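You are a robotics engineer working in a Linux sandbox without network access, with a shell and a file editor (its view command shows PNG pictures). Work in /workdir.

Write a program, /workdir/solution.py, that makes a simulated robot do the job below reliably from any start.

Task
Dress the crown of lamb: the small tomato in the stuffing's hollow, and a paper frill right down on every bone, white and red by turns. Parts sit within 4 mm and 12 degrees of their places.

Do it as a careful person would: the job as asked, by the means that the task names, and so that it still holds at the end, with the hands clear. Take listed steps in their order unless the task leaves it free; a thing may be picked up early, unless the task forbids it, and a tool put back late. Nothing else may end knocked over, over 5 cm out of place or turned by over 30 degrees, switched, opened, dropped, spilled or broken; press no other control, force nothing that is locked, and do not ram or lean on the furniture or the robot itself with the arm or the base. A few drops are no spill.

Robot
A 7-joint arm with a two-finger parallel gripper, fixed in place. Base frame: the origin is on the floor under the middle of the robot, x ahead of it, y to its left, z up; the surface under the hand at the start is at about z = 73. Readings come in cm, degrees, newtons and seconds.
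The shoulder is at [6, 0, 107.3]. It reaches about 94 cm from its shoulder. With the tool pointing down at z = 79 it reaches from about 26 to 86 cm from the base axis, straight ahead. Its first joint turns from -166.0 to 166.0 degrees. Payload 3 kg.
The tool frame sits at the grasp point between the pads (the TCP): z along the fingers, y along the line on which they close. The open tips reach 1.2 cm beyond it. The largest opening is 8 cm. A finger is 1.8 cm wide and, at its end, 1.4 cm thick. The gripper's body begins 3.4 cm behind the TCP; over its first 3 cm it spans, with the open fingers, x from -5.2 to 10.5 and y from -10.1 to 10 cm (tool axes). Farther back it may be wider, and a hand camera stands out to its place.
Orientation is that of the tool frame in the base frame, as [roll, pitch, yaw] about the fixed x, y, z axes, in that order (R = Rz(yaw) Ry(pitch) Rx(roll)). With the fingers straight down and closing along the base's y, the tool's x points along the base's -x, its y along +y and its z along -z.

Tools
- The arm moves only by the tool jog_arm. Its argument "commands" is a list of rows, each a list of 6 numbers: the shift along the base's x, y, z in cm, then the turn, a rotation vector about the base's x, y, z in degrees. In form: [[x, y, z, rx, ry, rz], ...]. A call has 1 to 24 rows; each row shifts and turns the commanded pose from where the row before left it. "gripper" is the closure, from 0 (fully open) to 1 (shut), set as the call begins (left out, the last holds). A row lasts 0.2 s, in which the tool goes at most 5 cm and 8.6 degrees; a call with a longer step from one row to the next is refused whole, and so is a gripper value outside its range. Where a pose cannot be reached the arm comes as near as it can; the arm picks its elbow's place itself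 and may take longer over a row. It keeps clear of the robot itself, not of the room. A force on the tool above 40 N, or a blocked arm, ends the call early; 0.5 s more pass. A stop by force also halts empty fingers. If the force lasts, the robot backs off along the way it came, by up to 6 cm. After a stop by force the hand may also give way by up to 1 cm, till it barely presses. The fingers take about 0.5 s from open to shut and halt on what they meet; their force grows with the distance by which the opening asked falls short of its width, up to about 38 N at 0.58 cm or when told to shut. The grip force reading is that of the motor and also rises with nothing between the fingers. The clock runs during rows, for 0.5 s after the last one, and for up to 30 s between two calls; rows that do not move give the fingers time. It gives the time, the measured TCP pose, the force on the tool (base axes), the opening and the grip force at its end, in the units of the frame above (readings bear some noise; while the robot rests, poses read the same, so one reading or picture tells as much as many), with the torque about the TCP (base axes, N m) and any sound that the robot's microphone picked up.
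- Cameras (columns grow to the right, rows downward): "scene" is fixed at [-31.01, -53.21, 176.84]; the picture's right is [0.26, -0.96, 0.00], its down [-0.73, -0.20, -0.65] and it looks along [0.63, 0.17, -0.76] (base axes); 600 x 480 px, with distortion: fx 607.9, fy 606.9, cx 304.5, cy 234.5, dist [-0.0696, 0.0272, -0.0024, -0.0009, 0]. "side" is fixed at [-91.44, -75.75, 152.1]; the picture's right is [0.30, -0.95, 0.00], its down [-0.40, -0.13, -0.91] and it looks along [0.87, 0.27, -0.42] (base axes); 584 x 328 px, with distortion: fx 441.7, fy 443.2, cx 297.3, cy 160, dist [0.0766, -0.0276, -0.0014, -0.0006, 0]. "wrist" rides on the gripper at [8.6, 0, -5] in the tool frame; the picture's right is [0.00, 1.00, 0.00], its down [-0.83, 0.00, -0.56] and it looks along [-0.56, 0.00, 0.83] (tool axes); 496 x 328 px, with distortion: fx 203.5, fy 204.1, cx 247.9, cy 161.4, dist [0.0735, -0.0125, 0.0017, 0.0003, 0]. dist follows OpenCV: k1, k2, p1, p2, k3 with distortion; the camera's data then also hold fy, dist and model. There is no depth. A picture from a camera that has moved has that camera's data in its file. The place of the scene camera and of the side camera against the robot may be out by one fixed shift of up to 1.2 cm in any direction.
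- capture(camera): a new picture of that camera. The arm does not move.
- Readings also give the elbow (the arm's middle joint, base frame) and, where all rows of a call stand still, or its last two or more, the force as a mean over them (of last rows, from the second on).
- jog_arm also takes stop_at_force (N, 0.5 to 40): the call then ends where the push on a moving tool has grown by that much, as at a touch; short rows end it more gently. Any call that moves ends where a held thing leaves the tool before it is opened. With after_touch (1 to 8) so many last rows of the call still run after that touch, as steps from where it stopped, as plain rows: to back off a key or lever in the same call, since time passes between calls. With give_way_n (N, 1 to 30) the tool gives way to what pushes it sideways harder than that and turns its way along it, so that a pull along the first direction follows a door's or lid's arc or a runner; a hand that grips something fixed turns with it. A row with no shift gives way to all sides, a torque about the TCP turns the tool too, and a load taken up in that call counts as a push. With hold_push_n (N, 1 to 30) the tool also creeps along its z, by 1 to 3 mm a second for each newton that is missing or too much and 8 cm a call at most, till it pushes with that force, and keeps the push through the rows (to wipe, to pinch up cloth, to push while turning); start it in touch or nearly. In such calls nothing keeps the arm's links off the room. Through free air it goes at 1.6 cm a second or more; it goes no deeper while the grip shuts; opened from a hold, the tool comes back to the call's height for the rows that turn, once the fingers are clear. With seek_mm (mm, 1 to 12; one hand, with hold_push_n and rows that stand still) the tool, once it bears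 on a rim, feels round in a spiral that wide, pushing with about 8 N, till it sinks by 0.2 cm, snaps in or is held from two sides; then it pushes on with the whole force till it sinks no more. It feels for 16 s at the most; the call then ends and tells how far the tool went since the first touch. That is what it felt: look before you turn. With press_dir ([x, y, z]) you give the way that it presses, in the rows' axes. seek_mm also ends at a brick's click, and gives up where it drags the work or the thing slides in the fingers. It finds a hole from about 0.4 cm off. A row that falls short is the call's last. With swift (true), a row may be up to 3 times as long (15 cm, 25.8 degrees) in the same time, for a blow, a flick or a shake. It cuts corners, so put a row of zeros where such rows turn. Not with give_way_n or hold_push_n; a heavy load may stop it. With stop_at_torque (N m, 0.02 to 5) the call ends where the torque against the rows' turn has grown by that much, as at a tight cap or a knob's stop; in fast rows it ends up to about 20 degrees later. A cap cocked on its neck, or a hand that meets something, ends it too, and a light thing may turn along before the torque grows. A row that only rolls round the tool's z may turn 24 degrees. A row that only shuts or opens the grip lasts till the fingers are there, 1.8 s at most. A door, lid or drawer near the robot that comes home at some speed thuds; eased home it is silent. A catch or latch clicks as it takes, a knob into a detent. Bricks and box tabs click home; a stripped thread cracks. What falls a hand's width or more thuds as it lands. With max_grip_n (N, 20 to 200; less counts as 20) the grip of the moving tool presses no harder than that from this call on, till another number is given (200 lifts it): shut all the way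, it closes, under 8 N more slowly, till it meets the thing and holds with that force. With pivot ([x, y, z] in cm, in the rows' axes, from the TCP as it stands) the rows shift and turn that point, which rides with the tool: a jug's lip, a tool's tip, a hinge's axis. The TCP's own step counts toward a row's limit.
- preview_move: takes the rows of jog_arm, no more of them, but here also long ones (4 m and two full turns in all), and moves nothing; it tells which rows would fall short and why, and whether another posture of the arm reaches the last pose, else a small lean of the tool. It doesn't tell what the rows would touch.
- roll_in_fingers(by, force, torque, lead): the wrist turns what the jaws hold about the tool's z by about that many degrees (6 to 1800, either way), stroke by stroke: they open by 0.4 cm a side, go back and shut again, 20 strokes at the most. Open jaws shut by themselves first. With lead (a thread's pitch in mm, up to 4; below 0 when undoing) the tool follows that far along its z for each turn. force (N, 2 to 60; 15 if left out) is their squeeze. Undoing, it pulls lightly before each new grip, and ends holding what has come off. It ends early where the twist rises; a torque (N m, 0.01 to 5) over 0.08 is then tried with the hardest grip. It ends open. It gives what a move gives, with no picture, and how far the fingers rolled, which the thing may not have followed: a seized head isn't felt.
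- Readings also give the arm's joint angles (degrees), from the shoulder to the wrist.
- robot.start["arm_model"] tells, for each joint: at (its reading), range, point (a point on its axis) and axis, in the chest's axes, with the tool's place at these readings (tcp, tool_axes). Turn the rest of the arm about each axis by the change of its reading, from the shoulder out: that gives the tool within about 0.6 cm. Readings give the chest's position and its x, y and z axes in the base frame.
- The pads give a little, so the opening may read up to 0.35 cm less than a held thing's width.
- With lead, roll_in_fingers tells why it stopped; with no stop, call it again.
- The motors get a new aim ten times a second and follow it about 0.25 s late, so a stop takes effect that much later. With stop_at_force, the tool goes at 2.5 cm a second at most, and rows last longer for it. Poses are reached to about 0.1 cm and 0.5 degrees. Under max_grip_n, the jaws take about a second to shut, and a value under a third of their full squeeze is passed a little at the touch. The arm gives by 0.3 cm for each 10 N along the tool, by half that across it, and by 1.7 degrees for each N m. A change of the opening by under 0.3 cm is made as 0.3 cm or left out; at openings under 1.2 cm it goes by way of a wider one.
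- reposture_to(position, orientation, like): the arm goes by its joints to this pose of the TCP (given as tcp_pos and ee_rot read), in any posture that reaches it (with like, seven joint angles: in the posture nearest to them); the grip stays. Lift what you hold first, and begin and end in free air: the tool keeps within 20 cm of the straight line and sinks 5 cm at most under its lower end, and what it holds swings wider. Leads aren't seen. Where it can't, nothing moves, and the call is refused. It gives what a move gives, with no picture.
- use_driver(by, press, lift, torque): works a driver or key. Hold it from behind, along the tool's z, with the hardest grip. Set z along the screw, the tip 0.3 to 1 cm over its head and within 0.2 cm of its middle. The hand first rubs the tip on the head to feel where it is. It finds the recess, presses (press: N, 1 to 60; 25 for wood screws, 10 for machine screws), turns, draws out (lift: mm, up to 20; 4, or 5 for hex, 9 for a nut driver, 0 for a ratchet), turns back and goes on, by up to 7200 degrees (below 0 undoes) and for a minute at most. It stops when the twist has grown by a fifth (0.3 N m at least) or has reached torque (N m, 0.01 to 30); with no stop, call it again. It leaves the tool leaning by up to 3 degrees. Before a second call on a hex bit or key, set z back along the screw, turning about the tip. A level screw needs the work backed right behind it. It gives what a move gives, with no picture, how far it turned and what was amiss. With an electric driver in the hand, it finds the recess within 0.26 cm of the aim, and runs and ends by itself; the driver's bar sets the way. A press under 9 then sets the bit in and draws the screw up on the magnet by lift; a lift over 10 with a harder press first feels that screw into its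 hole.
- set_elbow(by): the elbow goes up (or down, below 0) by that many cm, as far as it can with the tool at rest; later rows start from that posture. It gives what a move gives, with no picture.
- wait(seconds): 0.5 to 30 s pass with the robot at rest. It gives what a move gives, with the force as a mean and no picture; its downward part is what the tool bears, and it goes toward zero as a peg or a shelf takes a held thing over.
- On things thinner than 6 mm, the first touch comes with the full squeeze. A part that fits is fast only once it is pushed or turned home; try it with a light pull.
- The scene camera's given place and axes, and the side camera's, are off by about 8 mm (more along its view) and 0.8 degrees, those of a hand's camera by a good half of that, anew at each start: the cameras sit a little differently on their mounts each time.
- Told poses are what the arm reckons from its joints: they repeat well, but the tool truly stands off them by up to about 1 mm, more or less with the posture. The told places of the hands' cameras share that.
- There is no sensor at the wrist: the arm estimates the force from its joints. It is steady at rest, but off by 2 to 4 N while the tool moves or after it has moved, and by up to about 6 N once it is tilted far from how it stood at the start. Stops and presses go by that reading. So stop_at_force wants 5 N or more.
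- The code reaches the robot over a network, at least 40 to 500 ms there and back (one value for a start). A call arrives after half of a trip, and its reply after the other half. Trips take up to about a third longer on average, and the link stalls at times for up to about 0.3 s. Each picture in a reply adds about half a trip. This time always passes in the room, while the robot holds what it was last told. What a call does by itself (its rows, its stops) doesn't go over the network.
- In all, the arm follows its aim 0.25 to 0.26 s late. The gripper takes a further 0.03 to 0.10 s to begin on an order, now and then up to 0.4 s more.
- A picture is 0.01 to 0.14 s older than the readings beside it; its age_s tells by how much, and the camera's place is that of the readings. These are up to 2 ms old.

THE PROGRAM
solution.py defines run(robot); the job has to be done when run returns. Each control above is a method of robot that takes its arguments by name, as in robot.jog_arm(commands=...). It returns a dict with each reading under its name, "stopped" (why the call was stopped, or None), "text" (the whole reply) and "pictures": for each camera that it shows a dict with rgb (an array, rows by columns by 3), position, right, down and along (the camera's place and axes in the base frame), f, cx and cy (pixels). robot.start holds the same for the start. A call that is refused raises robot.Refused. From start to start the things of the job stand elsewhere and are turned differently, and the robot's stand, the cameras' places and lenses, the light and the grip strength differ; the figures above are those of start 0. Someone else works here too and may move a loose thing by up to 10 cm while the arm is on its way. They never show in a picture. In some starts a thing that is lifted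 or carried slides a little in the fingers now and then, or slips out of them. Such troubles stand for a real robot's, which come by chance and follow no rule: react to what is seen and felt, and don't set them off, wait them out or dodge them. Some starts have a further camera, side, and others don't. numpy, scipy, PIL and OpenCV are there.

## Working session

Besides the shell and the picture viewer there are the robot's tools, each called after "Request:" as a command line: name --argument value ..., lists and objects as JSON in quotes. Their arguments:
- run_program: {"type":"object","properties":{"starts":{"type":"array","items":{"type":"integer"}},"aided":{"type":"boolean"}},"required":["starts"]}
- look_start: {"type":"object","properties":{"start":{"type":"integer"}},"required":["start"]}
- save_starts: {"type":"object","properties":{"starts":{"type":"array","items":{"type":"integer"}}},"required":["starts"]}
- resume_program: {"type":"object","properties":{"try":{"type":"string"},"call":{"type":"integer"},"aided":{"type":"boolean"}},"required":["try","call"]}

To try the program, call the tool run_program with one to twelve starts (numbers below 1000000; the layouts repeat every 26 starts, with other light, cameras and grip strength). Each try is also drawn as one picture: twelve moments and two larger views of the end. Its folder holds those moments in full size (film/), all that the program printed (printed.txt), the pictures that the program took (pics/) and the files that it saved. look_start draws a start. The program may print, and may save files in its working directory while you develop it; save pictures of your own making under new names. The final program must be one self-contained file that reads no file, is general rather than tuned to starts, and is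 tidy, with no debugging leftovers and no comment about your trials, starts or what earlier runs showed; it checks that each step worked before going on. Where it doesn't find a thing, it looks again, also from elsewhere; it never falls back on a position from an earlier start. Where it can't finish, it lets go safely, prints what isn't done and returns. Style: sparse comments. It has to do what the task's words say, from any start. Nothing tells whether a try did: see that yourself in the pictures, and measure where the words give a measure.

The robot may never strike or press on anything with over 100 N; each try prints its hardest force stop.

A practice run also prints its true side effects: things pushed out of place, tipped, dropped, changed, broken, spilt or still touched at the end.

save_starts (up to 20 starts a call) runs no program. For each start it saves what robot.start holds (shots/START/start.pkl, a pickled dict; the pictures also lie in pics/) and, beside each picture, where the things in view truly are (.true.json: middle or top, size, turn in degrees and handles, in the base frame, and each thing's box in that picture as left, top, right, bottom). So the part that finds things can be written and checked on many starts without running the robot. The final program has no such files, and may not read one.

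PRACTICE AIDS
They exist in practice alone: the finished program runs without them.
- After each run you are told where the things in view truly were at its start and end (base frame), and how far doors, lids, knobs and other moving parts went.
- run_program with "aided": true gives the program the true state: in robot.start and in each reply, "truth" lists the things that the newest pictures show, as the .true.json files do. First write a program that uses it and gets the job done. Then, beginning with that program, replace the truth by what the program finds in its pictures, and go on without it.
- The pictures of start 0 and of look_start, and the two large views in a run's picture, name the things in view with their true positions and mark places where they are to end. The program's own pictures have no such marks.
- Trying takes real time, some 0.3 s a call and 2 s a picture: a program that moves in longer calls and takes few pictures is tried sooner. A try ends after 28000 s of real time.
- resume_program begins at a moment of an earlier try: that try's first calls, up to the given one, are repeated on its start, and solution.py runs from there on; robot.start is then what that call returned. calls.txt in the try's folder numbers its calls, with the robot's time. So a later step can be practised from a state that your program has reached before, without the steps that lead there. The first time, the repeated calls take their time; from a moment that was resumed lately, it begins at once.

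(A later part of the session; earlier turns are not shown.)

```bash
cd /workdir && cat src/f_chain.py src/g_space.py src/h_arm.py
```

```text
class Chain:
    """Kinematics of the arm, for many postures at once."""

    def __init__(self, start):
        model, chest = start['arm_model'], np.array(start['chest position'], float)
        self.home = np.array(model['at'], float)
        self.limits = np.array(model['range'], float) + [5, -5]
        self.limits[3, 0] = 36
        self.points = np.array(model['point'], float) + chest
        self.axes = unit(model['axis'])
        self.tcp = np.array(model['tcp'], float) + chest
        self.tool = Rotation.from_matrix(np.array(model['tool_axes'], float).T).as_matrix()
        self.shoulder = self.points[0]
        self.skew = np.cross(np.eye(3), self.axes[:, None])

    def forward(self, joints):
        """Tool place and orientation, and each joint's point and axis."""
        angles = np.radians(joints - self.home)[..., None, None]
        turns = np.eye(3) + np.sin(angles) * self.skew + (1 - np.cos(angles)) * (self.skew @ self.skew)
        total, place = np.eye(3), np.broadcast_to(self.shoulder, (len(joints), 3))
        points, axes = [], []
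        for i, after in enumerate([*self.points[1:], self.tcp]):
            total = total @ turns[:, i]
            points.append(place)
            axes.append(total @ self.axes[i])
            place = place + total @ (after - self.points[i])
        return place, total @ self.tool, np.stack(points, 1), np.stack(axes, 1)

    def inverse(self, places, turns, seed=None):
        """Elbow-up postures for the poses, and whether each pose is reached."""
        joints = self.guess(places, turns) if seed is None else np.array(np.broadcast_to(seed, (len(places), 7)))
        busy, reached = np.arange(len(places)), np.zeros(len(places), bool)
        for _ in range(30):
            q = joints[busy]
            place, tool, points, axes = self.forward(q)
            error = np.hstack([places[busy] - place, 20 * np.radians(turn_between(tool, turns[busy]))])
            done = norm(error) < 0.03
            reached[busy[done]] = True
            jacobian = np.concatenate([np.cross(axes, place[:, None] - points), 20 * axes], 2)
            normal = jacobian @ np.swapaxes(jacobian, 1, 2) + 1.5 * np.eye(7)
            pull = jacobian @ error[..., None]
            normal[:, 2, 2] += 400
            pull[:, 2, 0] -= 400 * np.radians(q[:, 2])
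            step = np.degrees(np.linalg.solve(normal, pull)[..., 0])
            step *= np.minimum(1, 25 / np.maximum(abs(step).max(1, keepdims=True), 1e-9))
            busy = busy[~done]
            joints[busy] = np.clip((q + step)[~done], *self.limits.T)
            if not len(busy):
                break
        return joints, reached

    def guess(self, places, turns):
        heading = bearing(places - self.shoulder)
        roll = bearing(np.stack([turns[:, 1, 1] - turns[:, 0, 0], -turns[:, 1, 0] - turns[:, 0, 1]], -1))
        joints = np.tile([0.0, 30, 0, 100, 0, 50, 0], (len(places), 1))
        joints[:, 0], joints[:, 6] = heading, wrap(heading - roll + 45) - 45
        return joints

    def balls(self, joints):
        """The wrist, forearm and elbow as balls: centres and radii."""
        place, tool, points, axes = self.forward(joints)
        wrist, along, across = points[:, 5], axes[:, 4], axes[:, 5]
        elbow, neck = points[:, 3], place - 21 * tool[..., 2]
        balls = [(wrist - across, 5.6), (wrist + 7.3 * across, 6.0), (wrist + 7.5 * across - 7 * along, 5.2),
                 (wrist + 6 * across - 13 * along, 5.5), (wrist + 2 * across - 19 * along, 6.2),
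                 (wrist - 26 * along, 6.5), (elbow, 11.0), (neck, 5.0), ((neck + wrist) / 2, 5.2),
                 (neck - 4.5 * tool[..., 2], 5.4)]
        return np.stack([b[0] for b in balls], 1), np.array([b[1] for b in balls])


def strain(joints):
    """How near each posture is to a stretched or folded elbow, a straight wrist or the end of the last joint."""
    elbow, wrist, roll = joints[:, 3], joints[:, 5], joints[:, 6]
    parts = [(55 - elbow) / 25, (elbow - 145) / 15, (25 - abs(wrist)) / 18, (abs(roll + 45) - 140) / 25]
    return (np.maximum(parts, 0) ** 2).sum(0)


def box_distance(points, boxes):
    """Signed distance from each point to the nearest of the boxes."""
    beyond = np.maximum(boxes[:, 0] - points[:, None], points[:, None] - boxes[:, 1])
    return (norm(np.maximum(beyond, 0)) + np.minimum(beyond.max(-1), 0)).min(1)


class Space:
    """Solids and balls that the hand and the arm have to keep clear of."""
    FAR = 5.0

    def __init__(self, chain, solids, balls, failed, slack):
        """Failed are the poses at which a step has gone wrong; slack is by how much the margins may be cut."""
        self.chain, self.solids, self.failed, self.slack = chain, solids, failed, slack
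        column = chain.shoulder * [1, 1, 0] + np.outer(np.arange(76.0, 116, 8), UP), np.full(5, 12.0)
        self.centres, self.radii = (np.concatenate(part) for part in zip(column, *balls))
        ends = corners(HAND_BOXES)
        self.hand_points = np.concatenate([ends.reshape(-1, 3)] + [ends[:2].reshape(-1, 3) * [1, share, 1]
                                                                   for share in (0.15, 0.45, 0.75)])

    def from_solids(self, points):
        return np.min([solid.distance(points) for solid in self.solids], 0)

    def hand_room(self, places, turns, gaps, held=None):
        """For each pose the clearance of the fingers, and that of the hand with what it holds."""
        gaps = np.broadcast_to(gaps, len(places))
        if len(places) > 400:
            halves = zip(*(np.array_split(part, 2) for part in (places, turns, gaps)))
            return np.concatenate([self.hand_room(*half, held) for half in halves], 1)
        boxes = HAND_BOXES if held is None else np.concatenate([HAND_BOXES, [held]])
        points = self.hand_points if held is None else np.concatenate([self.hand_points, corners(held)])
        shut = finger_corners(0)[[0, 3, 4, 7]].reshape(-1, 3)
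        tips = shut + gaps[:, None, None] / 2 * np.outer(np.repeat([1, -1], 16), [0, 1, 0])
        back = np.swapaxes(turns, 1, 2)
        fingers = np.minimum(self.from_solids(places[:, None] + tips @ back).min(1), self.FAR)
        hand = np.minimum(self.from_solids(places[:, None] + points @ back).min(1), self.FAR)
        outside = np.maximum(np.maximum(places.min(0) - self.centres, self.centres - places.max(0)), 0)
        near = norm(outside) - self.radii < 23
        local, radii = (self.centres[near] - places[:, None]) @ turns, self.radii[near]
        close = (abs(local - [2.9, 0, -5.5]) < np.add.outer(radii + self.FAR, [8.2, 10.5, 10.5])).all(-1)
        pose, ball = np.nonzero(close)
        local = local[close]
        np.minimum.at(hand, pose, box_distance(local, boxes) - radii[ball])
        local[:, 1] = abs(local[:, 1]) - gaps[pose] / 2
        close = norm(local) - radii[ball] < 8
        np.minimum.at(fingers, pose[close], box_distance(local[close], FINGER_BOXES) - radii[ball[close]])
        return fingers, hand

    def arm_room(self, joints):
        centres, radii = self.chain.balls(joints)
        from_balls = away_from(centres.reshape(-1, 3), self.centres[5:], self.radii[5:]).reshape(len(joints), -1)
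        return (np.minimum(self.from_solids(centres), from_balls) - radii).min(1)

    def room(self, joints, gap, held=None):
        places, turns, _, _ = self.chain.forward(joints)
        return np.minimum(np.minimum(*self.hand_room(places, turns, gap, held)), self.arm_room(joints))

    def between(self, start, end, step=2.0):
        """Postures from one to another, so close that no part of the hand goes much over a step."""
        places, turns, _, _ = self.chain.forward(np.linspace(start, end, 9))
        way = norm(np.diff(places, axis=0)) + 0.22 * norm(turn_between(turns[:-1], turns[1:]))
        return np.linspace(start, end, int(8 * way.max() / step) + 2)

    def exits(self, end):
        """Postures over one end of a way, some of them drawn toward the robot; None for those out of reach."""
        (place,), (tool,), _, _ = self.chain.forward(end[None])
        pull, height = grid([0, 8, 18], TABLE + np.array([12, 17, 22, 27, 33, 40])).T
        inward = unit((self.chain.shoulder - place) * [1, 1, 0])
        places = place + np.outer(np.maximum(height - place[2], 2), UP) + np.outer(pull, inward)
        joints, reached = self.chain.inverse(places, np.array([tool] * len(places)), end)
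        return [posture if good else None for posture, good in zip(joints, reached)]

    def arcs(self, ends, centre):
        places, line = self.chain.forward(ends)[0], np.linspace(*ends, 7)
        first, last = bearing(places - centre)
        sweep = wrap(last - first)
        for sweep, least, rise in grid([sweep, sweep - np.copysign(360, sweep)], [15, 11.5], [0, 4]):
            radii = np.maximum(np.linspace(*norm((places - centre)[:, :2]), 7), least)
            arc = centre + radii[:, None] * level(np.linspace(first, first + sweep, 7))
            arc[:, 2] = places[:, 2].max() + rise
            joints, reached = self.chain.inverse(arc, self.chain.forward(line)[1], line)
            if reached.all():
                yield joints

    def detours(self, ends, centre):
        """Postures to go by: none, the same exit at both ends, an arc round the centre, and any two exits."""
        yield ()
        exits = [self.exits(end) for end in ends]
        arcs = () if centre is None else self.arcs(ends, centre)
        for detour in itertools.chain(zip(*exits), arcs, itertools.product(*exits)):
            if all(posture is not None for posture in detour):
                yield detour

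    def route(self, start, goal, gap, held=None, centre=None):
        """Postures that lead from start to goal, if it can be done with ample room and not over the centre."""
        ends = np.array([start, goal])
        places, end_room = self.chain.forward(ends)[0], self.room(ends, gap, held) - 0.25

        @cache
        def fault(first, second):
            path = self.between(np.array(first), np.array(second))
            passed, room = self.chain.forward(path)[0], self.room(path, gap, held)
            for grade, growth, ample in ((3, 0.03, 1.0), (2, 0.12, 2.0)):
                if (room < np.minimum((end_room + growth * norm(passed[:, None] - places)).min(1), ample)).any():
                    return grade
            if centre is None:
                return 0
            return int(norm((passed - centre)[:, :2]).min() < min(9.8, norm((places - centre)[:, :2]).min() - 0.4))

        best, least = None, 3
        for detour in self.detours(ends, centre):
            stops = [start, *detour, goal]
            legs = [(tuple(first), tuple(second)) for first, second in zip(stops, stops[1:])]
            if all(fault(*leg) < least for leg in [legs[-1], *legs]):
                best, least = stops, max(fault(*leg) for leg in legs)
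            if least == 0:
                break
        if best is None:
            raise NoWay('no free way leads there')
        return best


class Arm:
    """The robot's controls, with its last readings."""

    def __init__(self, robot):
        self.robot, self.chain = robot, Chain(robot.start)
        self.read(robot.start)
        view = View(robot.start['pictures']['wrist'])
        self.eye_at, self.eye_axes = (view.at - self.place) @ self.turn, self.turn.T @ view.axes
        self.mount = np.zeros(6)

    def read(self, reply):
        self.place = np.array(reply['tcp_pos'], float)
        self.turn = Rotation.from_euler('xyz', reply['ee_rot'], degrees=True).as_matrix()
        self.joints, self.gap = np.array(reply['joint angles'], float), reply['finger_gap']
        self.stopped, self.force = reply.get('stopped') or '', reply['grasp_force']
        self.holding = self.force > 0.7

    def posture(self):
        return self.chain.inverse(self.place[None], self.turn[None])[0][0]

    def follow(self, places, turns, **options):
        """Go through the poses, one to a row; False if the arm was stopped. A light grip may pass for a lost one."""
        for _ in range(5):
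            path, axes = np.concatenate([[self.place], places]), np.concatenate([[self.turn], turns])
            rows = np.hstack([np.diff(path, axis=0), turn_between(axes[:-1], axes[1:])])
            self.read(self.robot.jog_arm(commands=rows.tolist(), **options))
            if not (self.holding and 'held thing' in self.stopped):
                break
            nearest = np.argmin(norm(places - self.place) + 0.2 * norm(turn_between(turns, self.turn)))
            places, turns = places[nearest:], turns[nearest:]
        return not self.stopped

    def straight(self, place, tool=None, step=2.0, **options):
        swing = turn_between(self.turn, self.turn if tool is None else tool)
        count = min(int(max(norm(place - self.place) / step, norm(swing) / min(4 * step, 6))) + 1, 24)
        shares = np.arange(1, count + 1)[:, None] / count
        return self.follow(self.place + shares * (place - self.place), turn(shares * swing) @ self.turn, **options)

    def feel(self, place, tool, step):
        """Go slowly; False at a touch. The force reading is rough, so only a touch that comes twice counts."""
        return any(self.straight(place, tool, step, stop_at_force=7) for _ in range(2))

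    def settle(self, place, tool):
        for _ in range(2):
            if norm(place - self.place) > 0.06 or norm(turn_between(self.turn, tool)) > 0.35:
                self.straight(place, tool)
        if norm(place - self.place) > 0.3 or norm(turn_between(self.turn, tool)) > 1.5:
            raise Trouble('the arm did not reach its place')

    def travel(self, space, place, tool, held=None, avoid=None):
        goal, reached = self.chain.inverse(place[None], tool[None])
        if not reached[0]:
            raise NoWay('a place is out of reach')
        stops = space.route(self.posture(), goal[0], self.gap, held, avoid)
        legs = [space.between(a, b, 0.5) for a, b in zip(stops, stops[1:])]
        places, turns, _, _ = self.chain.forward(np.concatenate(legs))
        keep = spaced(places, turns)
        places[-1], turns[-1] = place, tool
        for rows in np.array_split(keep, len(keep) // 14 + 1):
            self.centre_elbow(space, held)
            if not self.follow(places[rows], turns[rows]) or norm(places[rows[-1]] - self.place) > 2:
                raise Trouble('the arm was stopped on its way')
        self.centre_elbow(space, held)

    def centre_elbow(self, space, held):
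        """Bring the arm back to the posture that the clearances were reckoned for, higher up if there is no room."""
        place, tool = self.place, self.turn
        for _ in range(4):
            postures = np.array([self.joints, self.posture()])
            if norm(np.subtract(*self.chain.balls(postures)[0])).max() < 5 and abs(self.joints[2]) < 40:
                break
            if space.room(np.linspace(*postures, 12), self.gap, held).min() > 1.5:
                angles = Rotation.from_matrix(tool).as_euler('xyz', degrees=True)
                with suppress(self.robot.Refused):
                    self.read(self.robot.reposture_to(position=self.place.tolist(), orientation=angles.tolist(),
                                                      like=postures[1].tolist()))
                break
            above, reached = self.chain.inverse(self.place + np.outer([0, 2, 4], UP), np.array([tool] * 3))
            room = space.room(above, self.gap, held)
            if not reached.all() or room.min() < min(room[0] - 0.1, 1.5):
                break
            self.straight(self.place + 4 * UP, tool)
        if norm(place - self.place) > 0.5:
            self.straight(place, tool)

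    def grip(self, gap):
        self.read(self.robot.jog_arm(commands=[[0.0] * 6], gripper=float(np.clip(1 - gap / 8, 0, 1))))

    def squeeze(self, gaps, force):
        """Close to one opening after the other till the grip has this force; small changes go by way of a wider one."""
        for gap in gaps:
            if self.gap < gap + 0.35:
                self.grip(gap + 0.75)
            self.grip(gap)
            if self.force >= force:
                return

    def look(self, camera='wrist'):
        view = View(self.robot.capture(camera=camera)['pictures'][camera])
        if camera == 'wrist':
            view.correct(self.mount)
            view.hide(finger_corners(self.gap) @ self.turn.T + self.place, 7)
        return view

    def tool_for_eye(self, eyes, axes):
        turns = axes @ self.eye_axes.T
        return eyes - turns @ self.eye_at, turns


def spaced(places, turns):
    """Indices of poses that lie at most one row's step apart."""
    keep, last = [], 0
    for index in range(1, len(places) - 1):
        pause = norm(places[index + 1] - places[index]) < 1e-6
        if pause or norm(places[index + 1] - places[last]) > 4 or norm(turn_between(turns[last], turns[index + 1])) > 7.5:
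            keep += [index] * (1 + pause)
            last = index
    return keep + [len(places) - 1] * 2
```

```bash
cd /workdir && cat src/i_scene.py
```

```text
class Scene:
    """What is known of the table, and the looking that keeps it up to date."""

    def __init__(self, arm):
        self.arm, self.chain = arm, arm.chain
        self.crown = self.room = self.board = self.wood = self.clutter = self.tomato = None
        self.loose, self.seated, self.failed, self.slack, self.play = [], {}, [], 0.0, 0.27

    def known(self):
        return [thing for thing in (self.tomato, *self.seated.values(), *self.loose) if thing]

    def space(self, without=None):
        solids = [Level(TABLE + CLUTTER_HEIGHT if self.clutter is None else TABLE)]
        solids += (self.room.uprights if self.room else []) + [thing for thing in (self.crown, self.board) if thing]
        balls = [thing.balls() for thing in (self.crown, self.board, *self.known()) if thing and thing is not without]
        return Space(self.chain, solids, balls + ([self.clutter] if self.clutter else []), self.failed, self.slack)

    def wanted(self, colour):
        """How many things of a colour are not yet in place."""
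        if colour == 'tomato':
            return int(self.tomato is None)
        return 6 - sum(frill.colour == colour for frill in self.seated.values())

    def lying(self, colour):
        return [thing for thing in self.loose if thing.colour == colour]

    def missing(self, colour):
        return self.wanted(colour) > len(self.lying(colour))

    def undone(self):
        parts = ['the tomato is not in the hollow'] * self.wanted('tomato')
        parts += [f'{12 - len(self.seated)} of the bones have no frill right down'] * (len(self.seated) < 12)
        turns = {(bone + (frill.colour == 'red')) % 2 for bone, frill in self.seated.items()}
        return parts + ['the colours do not go by turns'] * (len(turns) > 1)

    def look(self):
        view = self.arm.look()
        if self.wood:
            view.sort_colours(self.wood)
        return view

    def spot_crown(self):
        """Rough place of the crown; the hand is turned aside for another look if need be."""
        arm = self.arm
        views = [View(picture) for picture in arm.robot.start['pictures'].values()]
        place, tool = arm.place, arm.turn
        for swing in (-15, 15, -30, None):
            spot, score = max(map(spot_crown, views), key=lambda found: found[1])
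            if score > 0.5:
                return spot
            if swing is not None:
                arm.travel(self.space(), turn(swing * UP) @ place + 8 * UP, turn(swing * UP) @ tool)
                views = [arm.look('scene'), arm.look()]
        raise Trouble('the crown was not found')

    def find_crown(self):
        """Look at the crown from all round: where it stands, and what is on it."""
        arm, known = self.arm, self.crown
        spot = known.platter if known else self.spot_crown()
        heading = bearing(spot - self.chain.shoulder)
        arm.travel(self.space(), spot + 32 * UP, frame(-UP, -level(heading)))
        views = [self.look()]
        spot, _ = find_platter(views, spot, 12 if known else 8)
        for extra in (0, 35):
            for yaw, lean in ((-90, 0.15), (-20, -0.2), (20, 0.15), (90, 0.15), (165, 0.0)):
                ahead = level(heading + yaw + extra)
                arm.travel(self.space(), spot + 24 * UP, frame(lean * ahead - UP, -ahead))
                views.append(self.look())
            spot, _ = find_platter(views, spot, 3)
            crown, mount, share = fit_crown(views, spot, arm.mount, 100 if known else 1.5)
            note('crown', crown.values.round(2), mount.round(2), round(share, 2))
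            if share > 0.55:
                break
        if share < 0.45:
            raise Trouble('the bones were not found')
        if not known or cdist(crown.tips, known.tips).min(1).max() > 0.2:
            self.crown = crown
        if not known:
            arm.mount, self.wood = mount, wood_warmth(views, crown)
            for view in views:
                view.sort_colours(self.wood)
            self.room = Room(views, crown, self.chain.shoulder)
        self.read_crown(views)
        return views

    def read_crown(self, views):
        """Note the frills on the bones and the tomato in the hollow; what sits askew counts as loose."""
        crown, self.seated, self.tomato = self.crown, {}, None
        self.loose = [thing for thing in self.loose if thing.middle[2] < TABLE + 8]
        for bone in np.flatnonzero(dressed_bones(views, crown)):
            redness = np.median([filled(crown.frill(bone, 'red'), view) for view in views])
            frill = crown.frill(bone, 'red' if redness > 0 else 'white')
            seen, share = measured(frill, views, crown, None)
            note(' ok seat', bone, frill.colour, red=redness, share=share, up=(seen.head - frill.head) @ frill.axis, off=norm(seen.head - frill.head))
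            if share > 0.4 and (seen.head - frill.head) @ frill.axis > 0.4:
                self.loose.append(frill.put(seen.head, frill.axis))
            else:
                self.seated[bone] = frill
        tomato, share = measured(Tomato(crown.hollow), views, crown, None)
        note(' ok tomato', share=share, off=tomato.middle - crown.hollow)
        if share > 0.45 and norm((tomato.middle - crown.hollow)[:2]) < (0.38 if self.seated else self.play):
            self.tomato = tomato
        elif share > 0.45:
            self.loose.append(tomato)
            self.play = min(self.play + 0.04, 0.38)

    def stations(self, targets, distance, elevations):
        """Reachable and free poses from which the hand's camera looks at one of the targets."""
        index, azimuth, elevation, roll = grid(np.arange(len(targets)), np.arange(0.0, 360, 45), elevations,
                                               np.arange(0.0, 360, 45)).T
        back = np.cos(np.radians(elevation))[:, None] * level(azimuth) + np.outer(np.sin(np.radians(elevation)), UP)
        eyes, axes = targets[index.astype(int)] + distance * back, frame(-back, level(roll))
        places, turns = self.arm.tool_for_eye(eyes, axes)
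        good = np.flatnonzero(turns[:, 2, 2] < -0.65)
        joints, reached = self.chain.inverse(places[good], turns[good])
        usable = reached & (strain(joints) < 1) & (self.space().room(joints, self.arm.gap) > 2)
        return eyes[good[usable]], axes[good[usable]], joints[usable]

    def effort(self, joints):
        return 0.006 * abs(joints - self.arm.joints).max(1) + strain(joints)

    def look_from(self, eye, axes):
        """A list with the picture from this pose; empty if the arm cannot get there."""
        try:
            self.arm.travel(self.space(), *self.arm.tool_for_eye(eye, axes))
        except NoWay:
            return []
        return [self.look()]

    def look_beside(self, view):
        """Two more pictures, from a step to the side and a step up or down in the picture."""
        arm, space, others = self.arm, self.space(), []
        place, tool = arm.place, arm.turn
        for side in unit(view.axes.T[:2] * [1, 1, 0]):
            places = place + np.outer([2.5, -2.5], side)
            joints, reached = self.chain.inverse(places, np.array([tool, tool]), arm.joints)
            arm.straight(places[np.argmax(np.minimum(space.room(joints, arm.gap), 3) + 3 * reached - strain(joints))])
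            others.append(self.look())
        return others

    def covers(self, eye, axes, points):
        """Whether a camera at this pose would show each point well."""
        local = (points - eye) @ axes
        x, y = (local[:, :2] / np.maximum(local[:, 2:], 0.1)).T
        inside = (abs(x) < 0.9) & (y > -0.6) & ((y < 0.15) | ((y < 0.6) & (abs(x) < 0.15)))
        return inside & (unit(eye - points)[:, 2] > 0.75) & ~self.crown.hides(eye, points)

    def table_spots(self, step):
        """Places on the table, within the arm's reach, at which a thing may lie."""
        span = np.arange(-46, 46.1, step)
        spots = self.crown.platter + grid(span, span, [0.0])
        radius = norm(spots - self.crown.platter)
        open_table = ndi.binary_dilation(self.room.bare, iterations=6)
        good = (radius > 9) & ((radius < 15) | (radius < 48) & self.room.look_up(open_table, spots))
        good &= norm((spots - self.chain.shoulder)[:, :2]) < 93
        for upright in self.room.uprights:
            good &= upright.distance(spots) > 0
        return spots[good]

    def tour(self):
        """Pictures of the table, each from where most is to be seen that the earlier ones left out."""
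        cells = self.table_spots(3) + 3 * UP
        need = np.exp(-norm(cells - self.crown.middle) / 40)
        eyes, axes, joints = self.stations(self.table_spots(11.5), 32, [68.0, 86.0])
        cover = np.array([self.covers(eye, tool, cells) for eye, tool in zip(eyes, axes)]).reshape(-1, len(cells))
        unused = np.ones(len(eyes), bool)
        while unused.any():
            best = np.argmax(np.where(unused, cover @ need / need.sum() - 0.05 * self.effort(joints), -9))
            need, unused = need * np.where(cover[best], 0.3, 1), unused & (norm(eyes - eyes[best]) > 8)
            yield from self.look_from(eyes[best], axes[best])

    def find_loose(self, crown_views):
        """Find the things that are not yet in place, and what else stands about."""
        mains, others, points, examined = [], [], np.zeros((0, 3)), []
        self.arm.grip(8)
        for view in self.tour():
            beside = self.look_beside(view)
            mains, others = mains + [view], others + beside
            points = np.concatenate([points, raised_points(view, beside)])
            if len(mains) == 8:
                self.loose = [thing for thing in self.loose if thing.middle[2] > TABLE + 8]
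            elif len(mains) not in (12, 16):
                continue
            self.board = find_board(mains, self.crown)
            guesses = self.take_stock(mains, mains + others, self.table_candidates(points))
            guesses += self.take_stock(crown_views, crown_views, self.crown_candidates())
            self.map_clutter(mains + others, points)
            for guess, share in sorted(guesses, key=lambda pair: -pair[1]):
                fresh = len(examined) < len(mains) and all(norm(guess.head - head) > 2 for head in examined)
                if fresh and (share > 0.45 or len(mains) == 16) and self.missing(guess.colour) and not overlap(guess, self.known()):
                    examined.append(guess.head)
                    self.examine(guess)
            self.map_clutter(mains + others, points)
            if len(mains) == 16 or not any(map(self.missing, COLOURS)):
                return

    def table_candidates(self, points):
        return snapped((snapped(points, 1.0)[:, None] + grid(*[np.arange(-1, 1.1, 0.5)] * 3)).reshape(-1, 3), 0.5)

    def crown_candidates(self):
        span = np.arange(-13, 13.1, 0.5)
        return self.crown.middle + grid(span, span, np.concatenate([np.arange(1.5, 5, 0.5), np.arange(9.5, 16, 0.5)]))

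    def open_spots(self, spots):
        """Those of the spots at which the middle of a loose thing could be."""
        crown, height = self.crown, spots[:, 2] - TABLE
        spots = spots[(height > 0.9) & ((height < 6.5) | (height < 16) & (norm((spots - crown.middle)[:, :2]) < 9))]
        for solid in (crown, *self.room.uprights):
            spots = spots[solid.distance(spots) > 0.3]
        for thing in (crown, *self.known()):
            spots = spots[away_from(spots, *thing.balls()) > 0.6]
        return spots

    def take_stock(self, mains, views, spots):
        """Note the things that the views leave no doubt of, and give the doubtful ones with their support."""
        guesses = []
        for colour in filter(self.missing, COLOURS):
            for thing, share in find_things(colour, mains, views, self.crown, self.board, self.open_spots(spots)):
                if thing.sure and self.missing(colour) and not overlap(thing, self.known()):
                    self.loose.append(thing)
                else:
                    guesses.append((thing, share))
                share > 0.4 and not thing.sure and note('  guess', colour, thing.middle.round(1), thing.axis.round(2), share=share)
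        return guesses

    def examine(self, guess):
        """Look at a doubtful thing from near by and from three sides, and note it if it is one."""
        for distance in (19, 24, 30):
            eyes, axes, joints = self.stations(guess.middle[None], distance, [55.0, 68.0, 82.0])
            free = np.array([not self.crown.hides(eye, guess.inside()).any() for eye in eyes], bool)
            rays = unit(eyes - guess.middle)
            if free.any() and (rays[free] @ rays[free].T).min() < 0.85:
                break
        else:
            return False
        views, apart = [], np.where(free, 0.6, -9)
        for _ in range(6):
            if len(views) < 3:
                best = np.argmax(apart + 0.3 * rays[:, 2] - 0.15 * self.effort(joints))
                views += self.look_from(eyes[best], axes[best])
                apart = np.minimum(apart, norm(rays - rays[best]))
        spots = self.open_spots(guess.head + grid(*[np.arange(-3.2, 3.3, 0.4)] * 3))
        for thing, share in find_things(guess.colour, views, views, self.crown, self.board, spots)[:1]:
            note('  examined', thing.colour, thing.middle.round(1), thing.axis.round(2), round(share, 2))
            if share > 0.42 and not overlap(thing, self.known()):
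                self.loose.append(thing)
                return True
        return False

    def map_clutter(self, views, points):
        """Columns of balls under the raised points that no known thing accounts for."""
        crown = self.crown
        points = points[(norm((points - crown.platter)[:, :2]) > PLATTER_RADIUS + 1.5) & (points[:, 2] > TABLE + 0.8)]
        for thing in self.loose:
            points = points[away_from(points, *thing.balls()) > 1.8]
        for solid in filter(None, [self.board, *self.room.uprights]):
            points = points[solid.distance(points) > 2.8]
        wooden = seen = 0
        for view in views:
            uv = view.project(points)
            shown = view.shows(uv) & ~crown.hides(view.at, points)
            wooden, seen = wooden + shown * sample(view.wood, uv), seen + shown
        points = points[(wooden < 0.6 * seen) | (points[:, 2] < TABLE + 2.2)]
        points = points[cKDTree(points).query_ball_point(points, 1.5, return_length=True) > 15]
        columns = snapped((snapped(points, 1.4)[:, None] - np.outer(np.arange(0, 21, 1.4), UP)).reshape(-1, 3), 1.4)
        columns = columns[columns[:, 2] > TABLE]
        self.clutter = columns, np.full(len(columns), 0.9)

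    def free_spots(self, count):
        """Places on bare wood, in easy reach and well clear of everything, to put a thing down."""
        space, spots = self.space(), self.table_spots(2)
        spots = spots[self.room.look_up(ndi.binary_erosion(self.room.bare, iterations=8), spots)]
        clear = away_from(spots + 2 * UP, space.centres, space.radii)
        if self.board:
            clear = np.minimum(clear, self.board.distance(spots))
        score = np.minimum(clear, 11) + 0.3 * np.minimum(space.from_solids(spots + 24 * UP), 24)
        score -= 0.25 * abs(norm((spots - self.chain.shoulder)[:, :2]) - 54)
        chosen, free = [], clear > 5
        while free.any() and len(chosen) < count:
            chosen.append(spots[np.argmax(np.where(free, score, -np.inf))])
            free &= norm(spots - chosen[-1]) > 12
        return chosen
```

```bash
cd /workdir && cat src/j_plan.py src/k_job.py
```

```text
class Grip:
    """A way to hold a thing: its axes and the place of its head in the tool frame, and the openings of the fingers."""

    def __init__(self, axes, head, shut, taking, leaving, cost):
        self.axes, self.head, self.cost = axes, head, cost
        self.shut, self.taking, self.leaving = shut, taking, leaving

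    def held(self, thing, place, tool):
        """The thing as it sits in a hand at this pose."""
        return thing.put(place + tool @ self.head, tool @ self.axes[:, 2])

    def box(self, thing):
        centres, radii = self.held(thing, np.zeros(3), np.eye(3)).balls()
        return np.array([(centres - radii[:, None]).min(0), (centres + radii[:, None]).max(0)])


def side_grip(angle, beyond, below_head, shut, taking, leaving, cost):
    """Pads on two sides, with the fingers at an angle to the thing's axis and the thing beyond the pads' middle."""
    axis = turn([0, -angle, 0]) @ -UP
    return Grip(frame(axis, [0, 1, 0]), beyond * UP + below_head * axis, shut, taking, leaving,
                cost + 0.2 * (angle / 45) ** 2)


def skew_grip(axes, beyond):
    """A frill pinched aslant, by its head or, at a great skew, from end to end; good only for moving it aside."""
    axis = axes[:, 2]
    facing, skew = np.array([0, np.copysign(1, axis[1]), 0]), abs(axis[1])
    head, width = np.array([0.75 * skew * np.sign(axis[0]), 0, beyond]), 2.6
    if skew > 0.7:
        ends = np.array([-HEAD_AT * axis - TUBE_RADIUS * unit(facing - skew * axis), 0.95 * facing])
        head, width = beyond * UP - ends.mean(0), (ends[1] - ends[0]) @ facing
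    cost = 1 + 2 * beyond ** 3 + 1.5 * skew + 9 * (0.7 < skew < 0.85)
    return Grip(axes, head, width - np.array([0.25, 0.55, 0.85]), width + 0.9, width + 1.3, cost)


ANGLES = [sign * angle for angle in (10, 20, 30, 37.5, 45, 52.5, 60, 75, 90) for sign in (1, -1)]
TOMATO_GRIPS = [side_grip(angle, beyond, 0, np.arange(4.43, 4.1, -0.05), 6.5, 5.5, 0)
                for angle in (0, -15, 15, -30, 30) for beyond in (0.5, 0.8)]
FRILL_GRIPS = [side_grip(angle, beyond, 0, (2.22, 2.12), 4.0, 3.6, beyond / 4)
               for angle in [0, *ANGLES] for beyond in (0, 0.6)]
FRILL_GRIPS += [side_grip(angle, 0.7, 2.0, (1.38, 1.3), 3.6, 3.6, 0.4) for angle in ANGLES if abs(angle) > 40]
FRILL_GRIPS += [side_grip(angle, 0.5, 2.7, (1.38, 1.3), 3.6, 3.6, -1.5) for angle in (-150, 150, -165, 165)]


def shortfall(room, ample):
    return np.maximum(1 - room / ample, 0) ** 2


def pose_costs(space, places, turns, gaps, way):
    """How tight or strained each pose is, with the straight way out of it; infinite where it cannot be had."""
    costs = np.where(turns[:, 2, 2] < -0.4, 0.1 * (1 + turns[:, 2, 2]), np.inf)
    fingers, hand = np.full((2, len(places)), space.FAR)
    for distance in (0, 1.2, 3, LIFT):
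        live = np.flatnonzero(np.isfinite(costs))
        if len(live):
            room = space.hand_room(places[live] + distance * way, turns[live], gaps[live])
            fingers[live], hand[live] = np.minimum([fingers[live], hand[live]], room)
            costs[(fingers < 0.08 - space.slack / 2) | (hand < 0.25 - space.slack)] = np.inf
    costs += 1.5 * shortfall(fingers, 0.9) + 2 * shortfall(hand, 1.8)
    for place, tool in space.failed:
        costs += 1.5 * ((norm(places - place) < 2) & (np.einsum('nij,ij->n', turns, tool) > 2.8))
    joints = np.zeros((len(places), 7))
    for distance in (0, LIFT):
        live = np.flatnonzero(np.isfinite(costs))
        if len(live):
            joints[live], reached = space.chain.inverse(places[live] + distance * way, turns[live],
                                                        joints[live] if distance else None)
            room = space.arm_room(joints[live])
            costs[live] += np.where(reached & (room > 0.5 - space.slack), shortfall(room, 4) + strain(joints[live]) / 2, np.inf)
    return costs


class Options:
    """For each grip the best pose of the hand that holds a thing at its place."""

    def __init__(self, space, thing, grips, way=UP, taking=True, spins=np.arange(0.0, 360, 7.5)):
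        self.thing, self.grips, self.way = thing, grips, way
        turns = frame(thing.axis, square_to(thing.axis, spins)) @ np.array([[grip.axes.T] for grip in grips])
        places = thing.head - np.einsum('gsij,gj->gsi', turns, [grip.head for grip in grips])
        gaps = np.repeat([grip.taking if taking else grip.leaving for grip in grips], len(spins))
        costs = pose_costs(space, places.reshape(-1, 3), turns.reshape(-1, 3, 3), gaps, way).reshape(len(grips), -1)
        best = np.arange(len(grips)), costs.argmin(1)
        self.costs, self.places, self.turns = costs[best] + [grip.cost / 2 for grip in grips], places[best], turns[best]


def skew_options(space, frill):
    """The dozen best ways to pinch a frill that is in a tight corner."""
    yaw, lean, tip = grid(np.arange(0.0, 360, 3.75), np.arange(-64.0, 65, 4), [0, -6, 6, -12, 12, -20, 20, -28, 28]).T
    turns = frame(-UP, level(yaw)) @ turn(np.outer(lean, [0, 1, 0])) @ turn(np.outer(tip, [1, 0, 0]))
    own = frame(frill.axis, square_to(frill.axis, 0.0))
    grips = [skew_grip(tool.T @ own, beyond) for tool in turns for beyond in (0.5, 0.8, 1.0)]
    costs = Options(space, frill, grips, spins=np.zeros(1)).costs + [grip.cost / 2 for grip in grips]
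    return Options(space, frill, [grips[index] for index in np.argsort(costs)[:12]], spins=np.zeros(1))


class Move:
    """A thing taken from one place to another with one grip; the cost includes what then remains to be done."""

    def __init__(self, source, target, bone=None, remains=0.0):
        best = np.argmin(source.costs + target.costs)
        self.cost, self.grip, self.bone = source.costs[best] + target.costs[best] + remains, source.grips[best], bone
        self.thing, self.goal = source.thing, target.thing
        self.taken, self.left = ((end.places[best], end.turns[best], end.way) for end in (source, target))


def cheapest(moves):
    return min(moves, key=lambda move: move.cost)


def plan_tomato(scene):
    tomato = scene.lying('tomato')[0]
    space = scene.space(tomato)
    source = Options(space, tomato, TOMATO_GRIPS)
    return Move(source, Options(space, Tomato(scene.crown.hollow + DROP * UP), TOMATO_GRIPS, taking=False))


def open_bones(scene, colour):
    """The bare bones on which a frill of this colour would keep the colours by turns."""
    return [bone for bone in range(12) if bone not in scene.seated
            and all(((bone - other) % 2 == 0) == (frill.colour == colour) for other, frill in scene.seated.items())]


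def rests(scene, colour, count):
    """A thing as it could be put down at free places: upright, and a frill also lying in several directions."""
    spots = scene.free_spots(count)
    if colour == 'tomato':
        return [Tomato(spot + TOMATO_MIDDLE * UP) for spot in spots]
    both = [Frill(colour, spot, level(heading)).rests(TABLE) for spot in spots for heading in np.arange(0.0, 360, 60)]
    return [standing for standing, _, _ in both[::6]] + [lying for _, lying, _ in both]


def raised(thing, height=DROP):
    return thing.put(thing.head + height * UP, thing.axis)


def plan_frill(scene, colour):
    """The easiest move of the best pairing of frills and bones; a frill that suits no bone is first put down anew."""
    crown, space, frills = scene.crown, scene.space(), scene.lying(colour)
    bones = {bone: Options(space, crown.frill(bone, colour), FRILL_GRIPS, crown.axes[bone], False)
             for bone in open_bones(scene, colour)}

    def onto_bones(source):
        return [Move(source, target, bone) for bone, target in bones.items()]

    sources = [Options(scene.space(frill), frill, FRILL_GRIPS, frill.axis if frill.axis[2] > 0.9 else UP) for frill in frills]
    direct = np.array([onto_bones(source) for source in sources])
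    best = cheapest(direct[linear_sum_assignment([[min(move.cost, 5) for move in row] for row in direct])])
    if best.cost < 2.0:
        return best
    stages = []
    for rest in rests(scene, colour, 3):
        source = Options(space, rest, FRILL_GRIPS)
        onward = [Move(source, stage, None, remains) for stage, remains in stages if stage.thing.upright]
        stages.append((Options(space, raised(rest), FRILL_GRIPS), 1.5 + cheapest(onto_bones(source) + onward).cost))
    if any(frill.axis[2] < -0.7 for frill in frills):
        tipped = [(stage.thing.put(stage.thing.head, stage.thing.axis - 0.8 * UP), remains)
                  for stage, remains in stages if not stage.thing.upright]
        stages += [(Options(space, frill, FRILL_GRIPS), remains + 0.5) for frill, remains in tipped]
    moves = [*direct.ravel()] + [Move(source, stage, None, remains) for source in sources for stage, remains in stages]
    if cheapest(moves).cost > 6:
        for source in (skew_options(scene.space(frill), frill) for frill in frills):
            moves += [Move(source, Options(space, stage.thing, source.grips), None, remains) for stage, remains in stages]
    return cheapest(moves)


class Job:
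    """The moves of the job, each checked before the next."""

    def __init__(self, robot):
        self.arm = Arm(robot)
        self.scene = Scene(self.arm)
        self.move, self.moves_left, self.least_clear = None, 40, 1.02

    @contextmanager
    def visiting(self, place, tool, way):
        """Bring the hand to the way in to a pose, and draw it back out afterwards, whatever happens."""
        arm, scene = self.arm, self.scene
        load = (self.move.grip.box(self.move.thing), scene.crown.middle) if arm.holding else ()
        scene.failed.append((place, tool))
        arm.travel(scene.space(), place + LIFT * way, tool, *load)
        try:
            yield
            scene.failed.pop()
        finally:
            out = arm.place + (LIFT - (arm.place - place) @ way) * way
            if not arm.straight(out, tool, step=1.0):
                arm.straight(out, tool, step=1.0)

    def take(self, move):
        arm, scene, thing = self.arm, self.scene, move.thing
        place, tool, way = move.taken
        arm.grip(move.grip.taking)
        self.move = move
        with self.visiting(place, tool, way):
            view = scene.look()
            seen, share = thing.fitted([view], (0.7, 0.5, 0.35, 0.25), resting=True)
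            shift = (seen.head - thing.head) * (share > 0.4)
            note('hover', thing=thing, seen=seen, share=share, fill=filled(seen, view))
            if absent(thing, view, scene.crown) or norm(shift) > 0.9:
                raise Trouble('a thing is no longer where it was')
            if norm(shift) > 0.3:
                place = place + shift
                arm.straight(place + LIFT * way, tool)
            if not arm.feel(place, tool, 0.5):
                raise Trouble('the hand met something on its way down')
            arm.settle(place, tool)
            arm.squeeze(move.grip.shut, 1.8 if thing.colour == 'tomato' else 4)
            if not arm.holding:
                arm.grip(move.grip.taking)
                raise Trouble('the fingers closed on nothing')
            scene.loose.remove(thing)
            note('gripped', move=move)
        self.check_hold()

    def check_hold(self):
        if not self.arm.holding:
            raise Trouble('a thing slipped out of the fingers')

    def check_crown(self, view):
        crown = self.scene.crown
        clear = crown.stands_out(view, [bone in self.scene.seated for bone in range(12)])
        note(' ok stands', clear=clear)
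        if clear < self.least_clear:
            self.least_clear = clear - 0.03
            raise Trouble('the crown is no longer where it was')

    def put_on_bone(self, move):
        arm, scene = self.arm, self.scene
        place, tool, way = move.left
        with self.visiting(place, tool, way):
            arm.straight(place + (SEAT_DEPTH + 1.0) * way, tool, step=1.0)
            arm.settle(place + (SEAT_DEPTH + 1.0) * way, tool)
            self.check_hold()
            view = scene.look()
            note('arrived', move=move)
            self.check_crown(view)
            if not arm.feel(place + (SEAT_DEPTH - 0.8) * way, tool, 0.25):
                raise Trouble('a frill missed its bone')
            arm.feel(place, tool, 0.25)
            self.check_hold()
            if (arm.place - place) @ way > 0.6:
                raise Trouble('a frill did not go down')
            arm.grip(move.grip.leaving)
        view = scene.look()
        note('left', move=move)
        if absent(move.goal, view, scene.crown):
            raise Trouble('a frill did not stay on its bone')
        scene.seated[move.bone] = move.goal

    def put_down(self, grip, place, tool, way):
        arm = self.arm
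        with self.visiting(place, tool, way):
            self.check_hold()
            if arm.feel(place, tool, 0.4):
                arm.settle(place, tool)
            arm.grip(grip.leaving)

    def carry(self, move):
        scene = self.scene
        note('move', move=move)
        self.moves_left -= 1
        self.take(move)
        if move.bone is not None:
            return self.put_on_bone(move)
        self.put_down(move.grip, *move.left)
        if move.thing.colour == 'tomato':
            scene.tomato = move.goal
            scene.find_crown()
        elif not scene.examine(move.goal):
            raise Trouble('a frill is not where it was put')

    def free_hand(self):
        """Put down on bare table whatever the hand still holds."""
        if self.arm.holding:
            grip, space = self.move.grip, self.scene.space()
            choices = [Options(space, raised(rest, 0.4), [grip]) for rest in rests(self.scene, self.move.thing.colour, 5)]
            best = min(choices, key=lambda choice: choice.costs[0] + 0.5 * (not choice.thing.upright), default=None)
            if best is None or not np.isfinite(best.costs[0]):
                raise Trouble('there is no place to put a thing down')
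            self.put_down(grip, best.places[0], best.turns[0], UP)

    def next_move(self, colours):
        scene = self.scene
        for colour in colours:
            if self.moves_left > 0 and scene.wanted(colour) > 0 and scene.lying(colour):
                move = plan_tomato(scene) if colour == 'tomato' else plan_frill(scene, colour)
                if np.isfinite(move.cost):
                    return move
        return None

    def attempt(self, tomato_first):
        """Take stock and do all that can be done; True if the crown was found fully dressed."""
        scene = self.scene
        self.free_hand()
        views = scene.find_crown()
        if not scene.undone():
            return True
        scene.find_loose(views)
        note('surveyed', scene=scene)
        while move := self.next_move(COLOURS[:1] if tomato_first and scene.wanted('tomato') else COLOURS):
            self.carry(move)
        scene.slack = min(scene.slack + 0.2 * bool(scene.loose), 0.6)
        return False

    def work(self):
        idle, best = 0, 0
        while idle < 5:
            try:
                if self.attempt(tomato_first=idle < 3):
                    return
            except (Trouble, self.arm.robot.Refused) as trouble:
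                print(f'Looking again: {trouble}.')
                note('TROUBLE', trouble)
            placed = len(self.scene.seated) + bool(self.scene.tomato)
            idle, best = (0, placed) if placed > best else (idle + 1, best)

    def withdraw(self):
        arm = self.arm
        try:
            self.free_hand()
            arm.travel(self.scene.space(), np.append(arm.place[:2], max(arm.place[2], TABLE + 30)), arm.turn)
        except (Trouble, arm.robot.Refused) as trouble:
            print(f'While withdrawing: {trouble}.')


def run(robot):
    job = Job(robot)
    job.work()
    job.withdraw()
    undone = job.scene.undone()
    print('Not done: ' + '; '.join(undone) + '.' if undone else 'The crown is dressed.')
```

```bash
cd /workdir && cat dev/log.py dev/sab.py rep.py ed.py; ls dev /tmp/ev*.py
```

```text
import pickle, time, sys
class Spy:
    def __init__(s,robot): s.r=robot; s.start=robot.start; s.Refused=robot.Refused; s.log=[]; s.last=robot.start; s.n=0; s.truth=[]; s.known={}; s.pic=0; s.t0=time.time(); s.f=open('notes.txt','w')
    def __getattr__(s,name):
        def call(**kw):
            s.n+=1
            r=getattr(s.r,name)(**kw)
            if name=='capture':
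                s.truth=r.get('truth',[]); s.pic=s.n
                s.log.append(dict(kind='pic',n=s.n,camera=kw['camera'],truth=s.truth,last={k:v for k,v in s.last.items() if k not in('pictures','truth','text')}))
            elif 'tcp_pos' in r:
                s.last=r
                if r.get('stopped') and not ('row 9' in r['stopped'] and 'force' in r['stopped']) or 'sound' in r.get('text','').lower() or 'heard' in r.get('text','').lower(): s.f.write(f"   call {s.n} {name} {str(r.get('stopped'))[:48]} at {r['tcp_pos']} {[l for l in r['text'].splitlines() if 'sound' in l.lower() or 'heard' in l.lower()]}\n")
            return r
        return call
    def save(s): pickle.dump(({k:v for k,v in s.start.items() if k!='pictures'},s.log),open('log.pkl','wb'))
def plain(v):
    if isinstance(v,(Frill,Tomato)): return dict(colour=v.colour,head=v.head,axis=v.axis)
    if isinstance(v,Move): return dict(thing=plain(v.thing),goal=plain(v.goal),bone=v.bone,grip=dict(vars(v.grip)),taken=v.taken,left=v.left,cost=v.cost)
    if isinstance(v,Scene): return dict(crown=v.crown.values,mount=v.arm.mount,wood=v.wood,loose=[plain(t) for t in v.loose],seated={b:plain(t) for b,t in v.seated.items()},tomato=v.tomato and plain(v.tomato))
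    return v
def nearest(p,name=('paper frill','small tomato')):
    T=[t for t in SPY.truth if t['name'] in name]
    return min(T,key=lambda t:norm(np.array(t['centre'])-p)) if T else None
def note(*words,**kw):
    s=SPY; L=s.last; out=[str(w) for w in words]
    R=Rotation.from_euler('xyz',L['ee_rot'],degrees=True).as_matrix(); P=np.array(L['tcp_pos'])
    s.log.append(dict(kind='note',tag=str(words[0]),pic=s.pic,**{k:plain(v) for k,v in kw.items()}))
    for k,v in kw.items():
        if isinstance(v,Move):
            g=v.grip
            if words[0]=='move':
                a=np.degrees(np.arctan2(g.axes[0,2],-g.axes[2,2])); tilt=lambda R:np.degrees(np.arccos(-R[2,2]))
                kind='skew%.0f'%np.degrees(np.arcsin(g.axes[1,2])) if len(g.shut)==3 else 'tube' if g.shut[0]<2 else 'head'
                out.append(f"{v.thing.colour} {v.thing.middle.round(1)} ax{v.thing.axis.round(2)} {kind} a{a:.0f} t{tilt(v.taken[1]):.0f}/{tilt(v.left[1]):.0f} ->{v.bone if v.bone is not None else v.goal.middle.round(1)} c{v.cost:.1f}")
            else:
                h=v.goal if words[0] in('left','checked') else g.held(v.thing,P,R); t=nearest(h.middle)
                if t: out.append(f"true-exp {((t['centre']-h.middle)@(np.eye(3) if h is v.goal else R)).round(2)} tilt {t['tilt']}/{np.degrees(np.arccos(min(h.axis[2],1))):.0f}")
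                out.append(f"gap {L['finger_gap']} f {L['grasp_force']}")
        elif isinstance(v,(Frill,Tomato)):
            t=nearest(v.middle); out.append(f"{k} {(v.middle-t['centre']).round(2) if t else v.middle.round(2)}")
        elif isinstance(v,Scene): out.append(f"loose {[len(v.lying(c)) for c in COLOURS]} wanted {[v.wanted(c) for c in COLOURS]} board {v.board is not None} clutter {len(v.clutter[0]) if v.clutter else None}")
        elif isinstance(v,(float,np.floating,np.ndarray)): out.append(f"{k} {np.round(np.float64(v),2)}")
        else: out.append(f"{k} {v}")
    s.f.write(f"{s.pic:4d} t{L['t']:.0f}/{time.time()-s.t0:.0f} "+' '.join(out)+'\n'); s.f.flush()
_run=run
def run(robot):
    global SPY
    SPY=Spy(robot)
    try: _run(SPY)
    finally: SPY.save()

_take,_bone=Job.take,Job.put_on_bone
def sab(job):
    if not hasattr(job,'rng'):
        job.rng=np.random.default_rng(int(job.arm.robot.start['pictures']['wrist']['rgb'].sum())); k=job.rng.permutation(np.arange(1,13))
        job.events={int(a):b for a,b in zip(k,EVENTS)}; job.count=-1; note('SAB',job.events)
def take(self,move):
    sab(self); self.count+=1; _take(self,move); arm=self.arm
    if self.events.get(self.count)=='near' and move.thing.colour!='tomato':
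        d=unit((self.scene.crown.middle-arm.place)*[1,1,0])*self.rng.uniform(0,5)+self.rng.uniform(2,9)*UP
        arm.straight(arm.place+d); arm.grip(4); note('SAB near',arm.place); self.check_hold()
def bone(self,move):
    arm=self.arm; e=self.events.get(self.count); place,tool,way=move.left; out=self.scene.crown.outward[move.bone]
    if e=='miss':
        d=square_to(way,self.rng.uniform(0,360))*self.rng.uniform(.55,1.0); move.left=(place+d,tool,way); note('SAB miss',(d@tool).round(2))
    if e in('out','in'):
        arm.travel(self.scene.space(),place+LIFT*way,tool,move.grip.box(move.thing),self.scene.crown.middle)
        arm.straight(arm.place+out*(self.rng.uniform(1,3) if e=='out' else -self.rng.uniform(3.5,6))); arm.grip(4); note('SAB '+e,arm.place); self.check_hold()
    _bone(self,move)
Job.take,Job.put_on_bone=take,bone
import sys,re,glob
import numpy as np
for d in sorted(sum([glob.glob(f'/workdir/runs/{a}*') for a in sys.argv[1:]],[])):
    L=open(d+'/notes.txt').read().split('\n'); print('==',d.split('/')[-1],L[-2].split()[1],'moves',sum(' move ' in l for l in L))
    for l in L:
        odd=False
        m=re.search(r'true-exp \[(.*?)\] tilt (\d+)/(\d+)',l)
        if m:
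            v=np.array(m.group(1).split(),float); odd=np.abs(v).max()>.27 or abs(int(m.group(2))-int(m.group(3)))>4
            s=re.search(r'short (\S+)',l); odd|=bool(s) and abs(float(s.group(1)))>.3
        elif ' hover ' in l:
            v=np.array(re.search(r'thing \[(.*?)\]',l).group(1).split(),float); odd=np.abs(v).max()>.27
        elif ' move ' in l: odd=' head a' not in l or '->[' in l and 'tomato' not in l or float(l.split(' c')[-1])>2
        elif ' guess ' in l or ' ok ' in l: odd=False
        elif ' crown [' in l: odd=float(l.split()[-1])<.6
        elif 'surveyed' in l: odd='loose [1, 6, 6] wanted [1, 6, 6] board True' not in l
        else: odd=bool(l)
        if odd: print(l[:190])
A,B,C,D,R,F,G,H,I,J,K=['/workdir/src/'+n+'.py' for n in('a_geom','b_view','c_crown','d_things','e_room','f_chain','g_space','h_arm','i_scene','j_plan','k_job')]
def sub(p,a,b,n=1):
    s=open(p).read(); assert s.count(a)>=1,(p,a); assert n==0 or s.count(a)==n,(p,a,s.count(a)); open(p,'w').write(s.replace(a,b))
def span(p,a,b,new):
    s=open(p).read(); assert s.count(a)==1,(a,s.count(a)); i=s.index(a); j=s.index(b,i+1) if b else len(s); open(p,'w').write(s[:i]+new+s[j:])
/tmp/ev1.py

dev:
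base.py
cam.py
collect.py
devbase.py
gx.py
log.py
sab.py
spy.py
survey.py
wall.py
```

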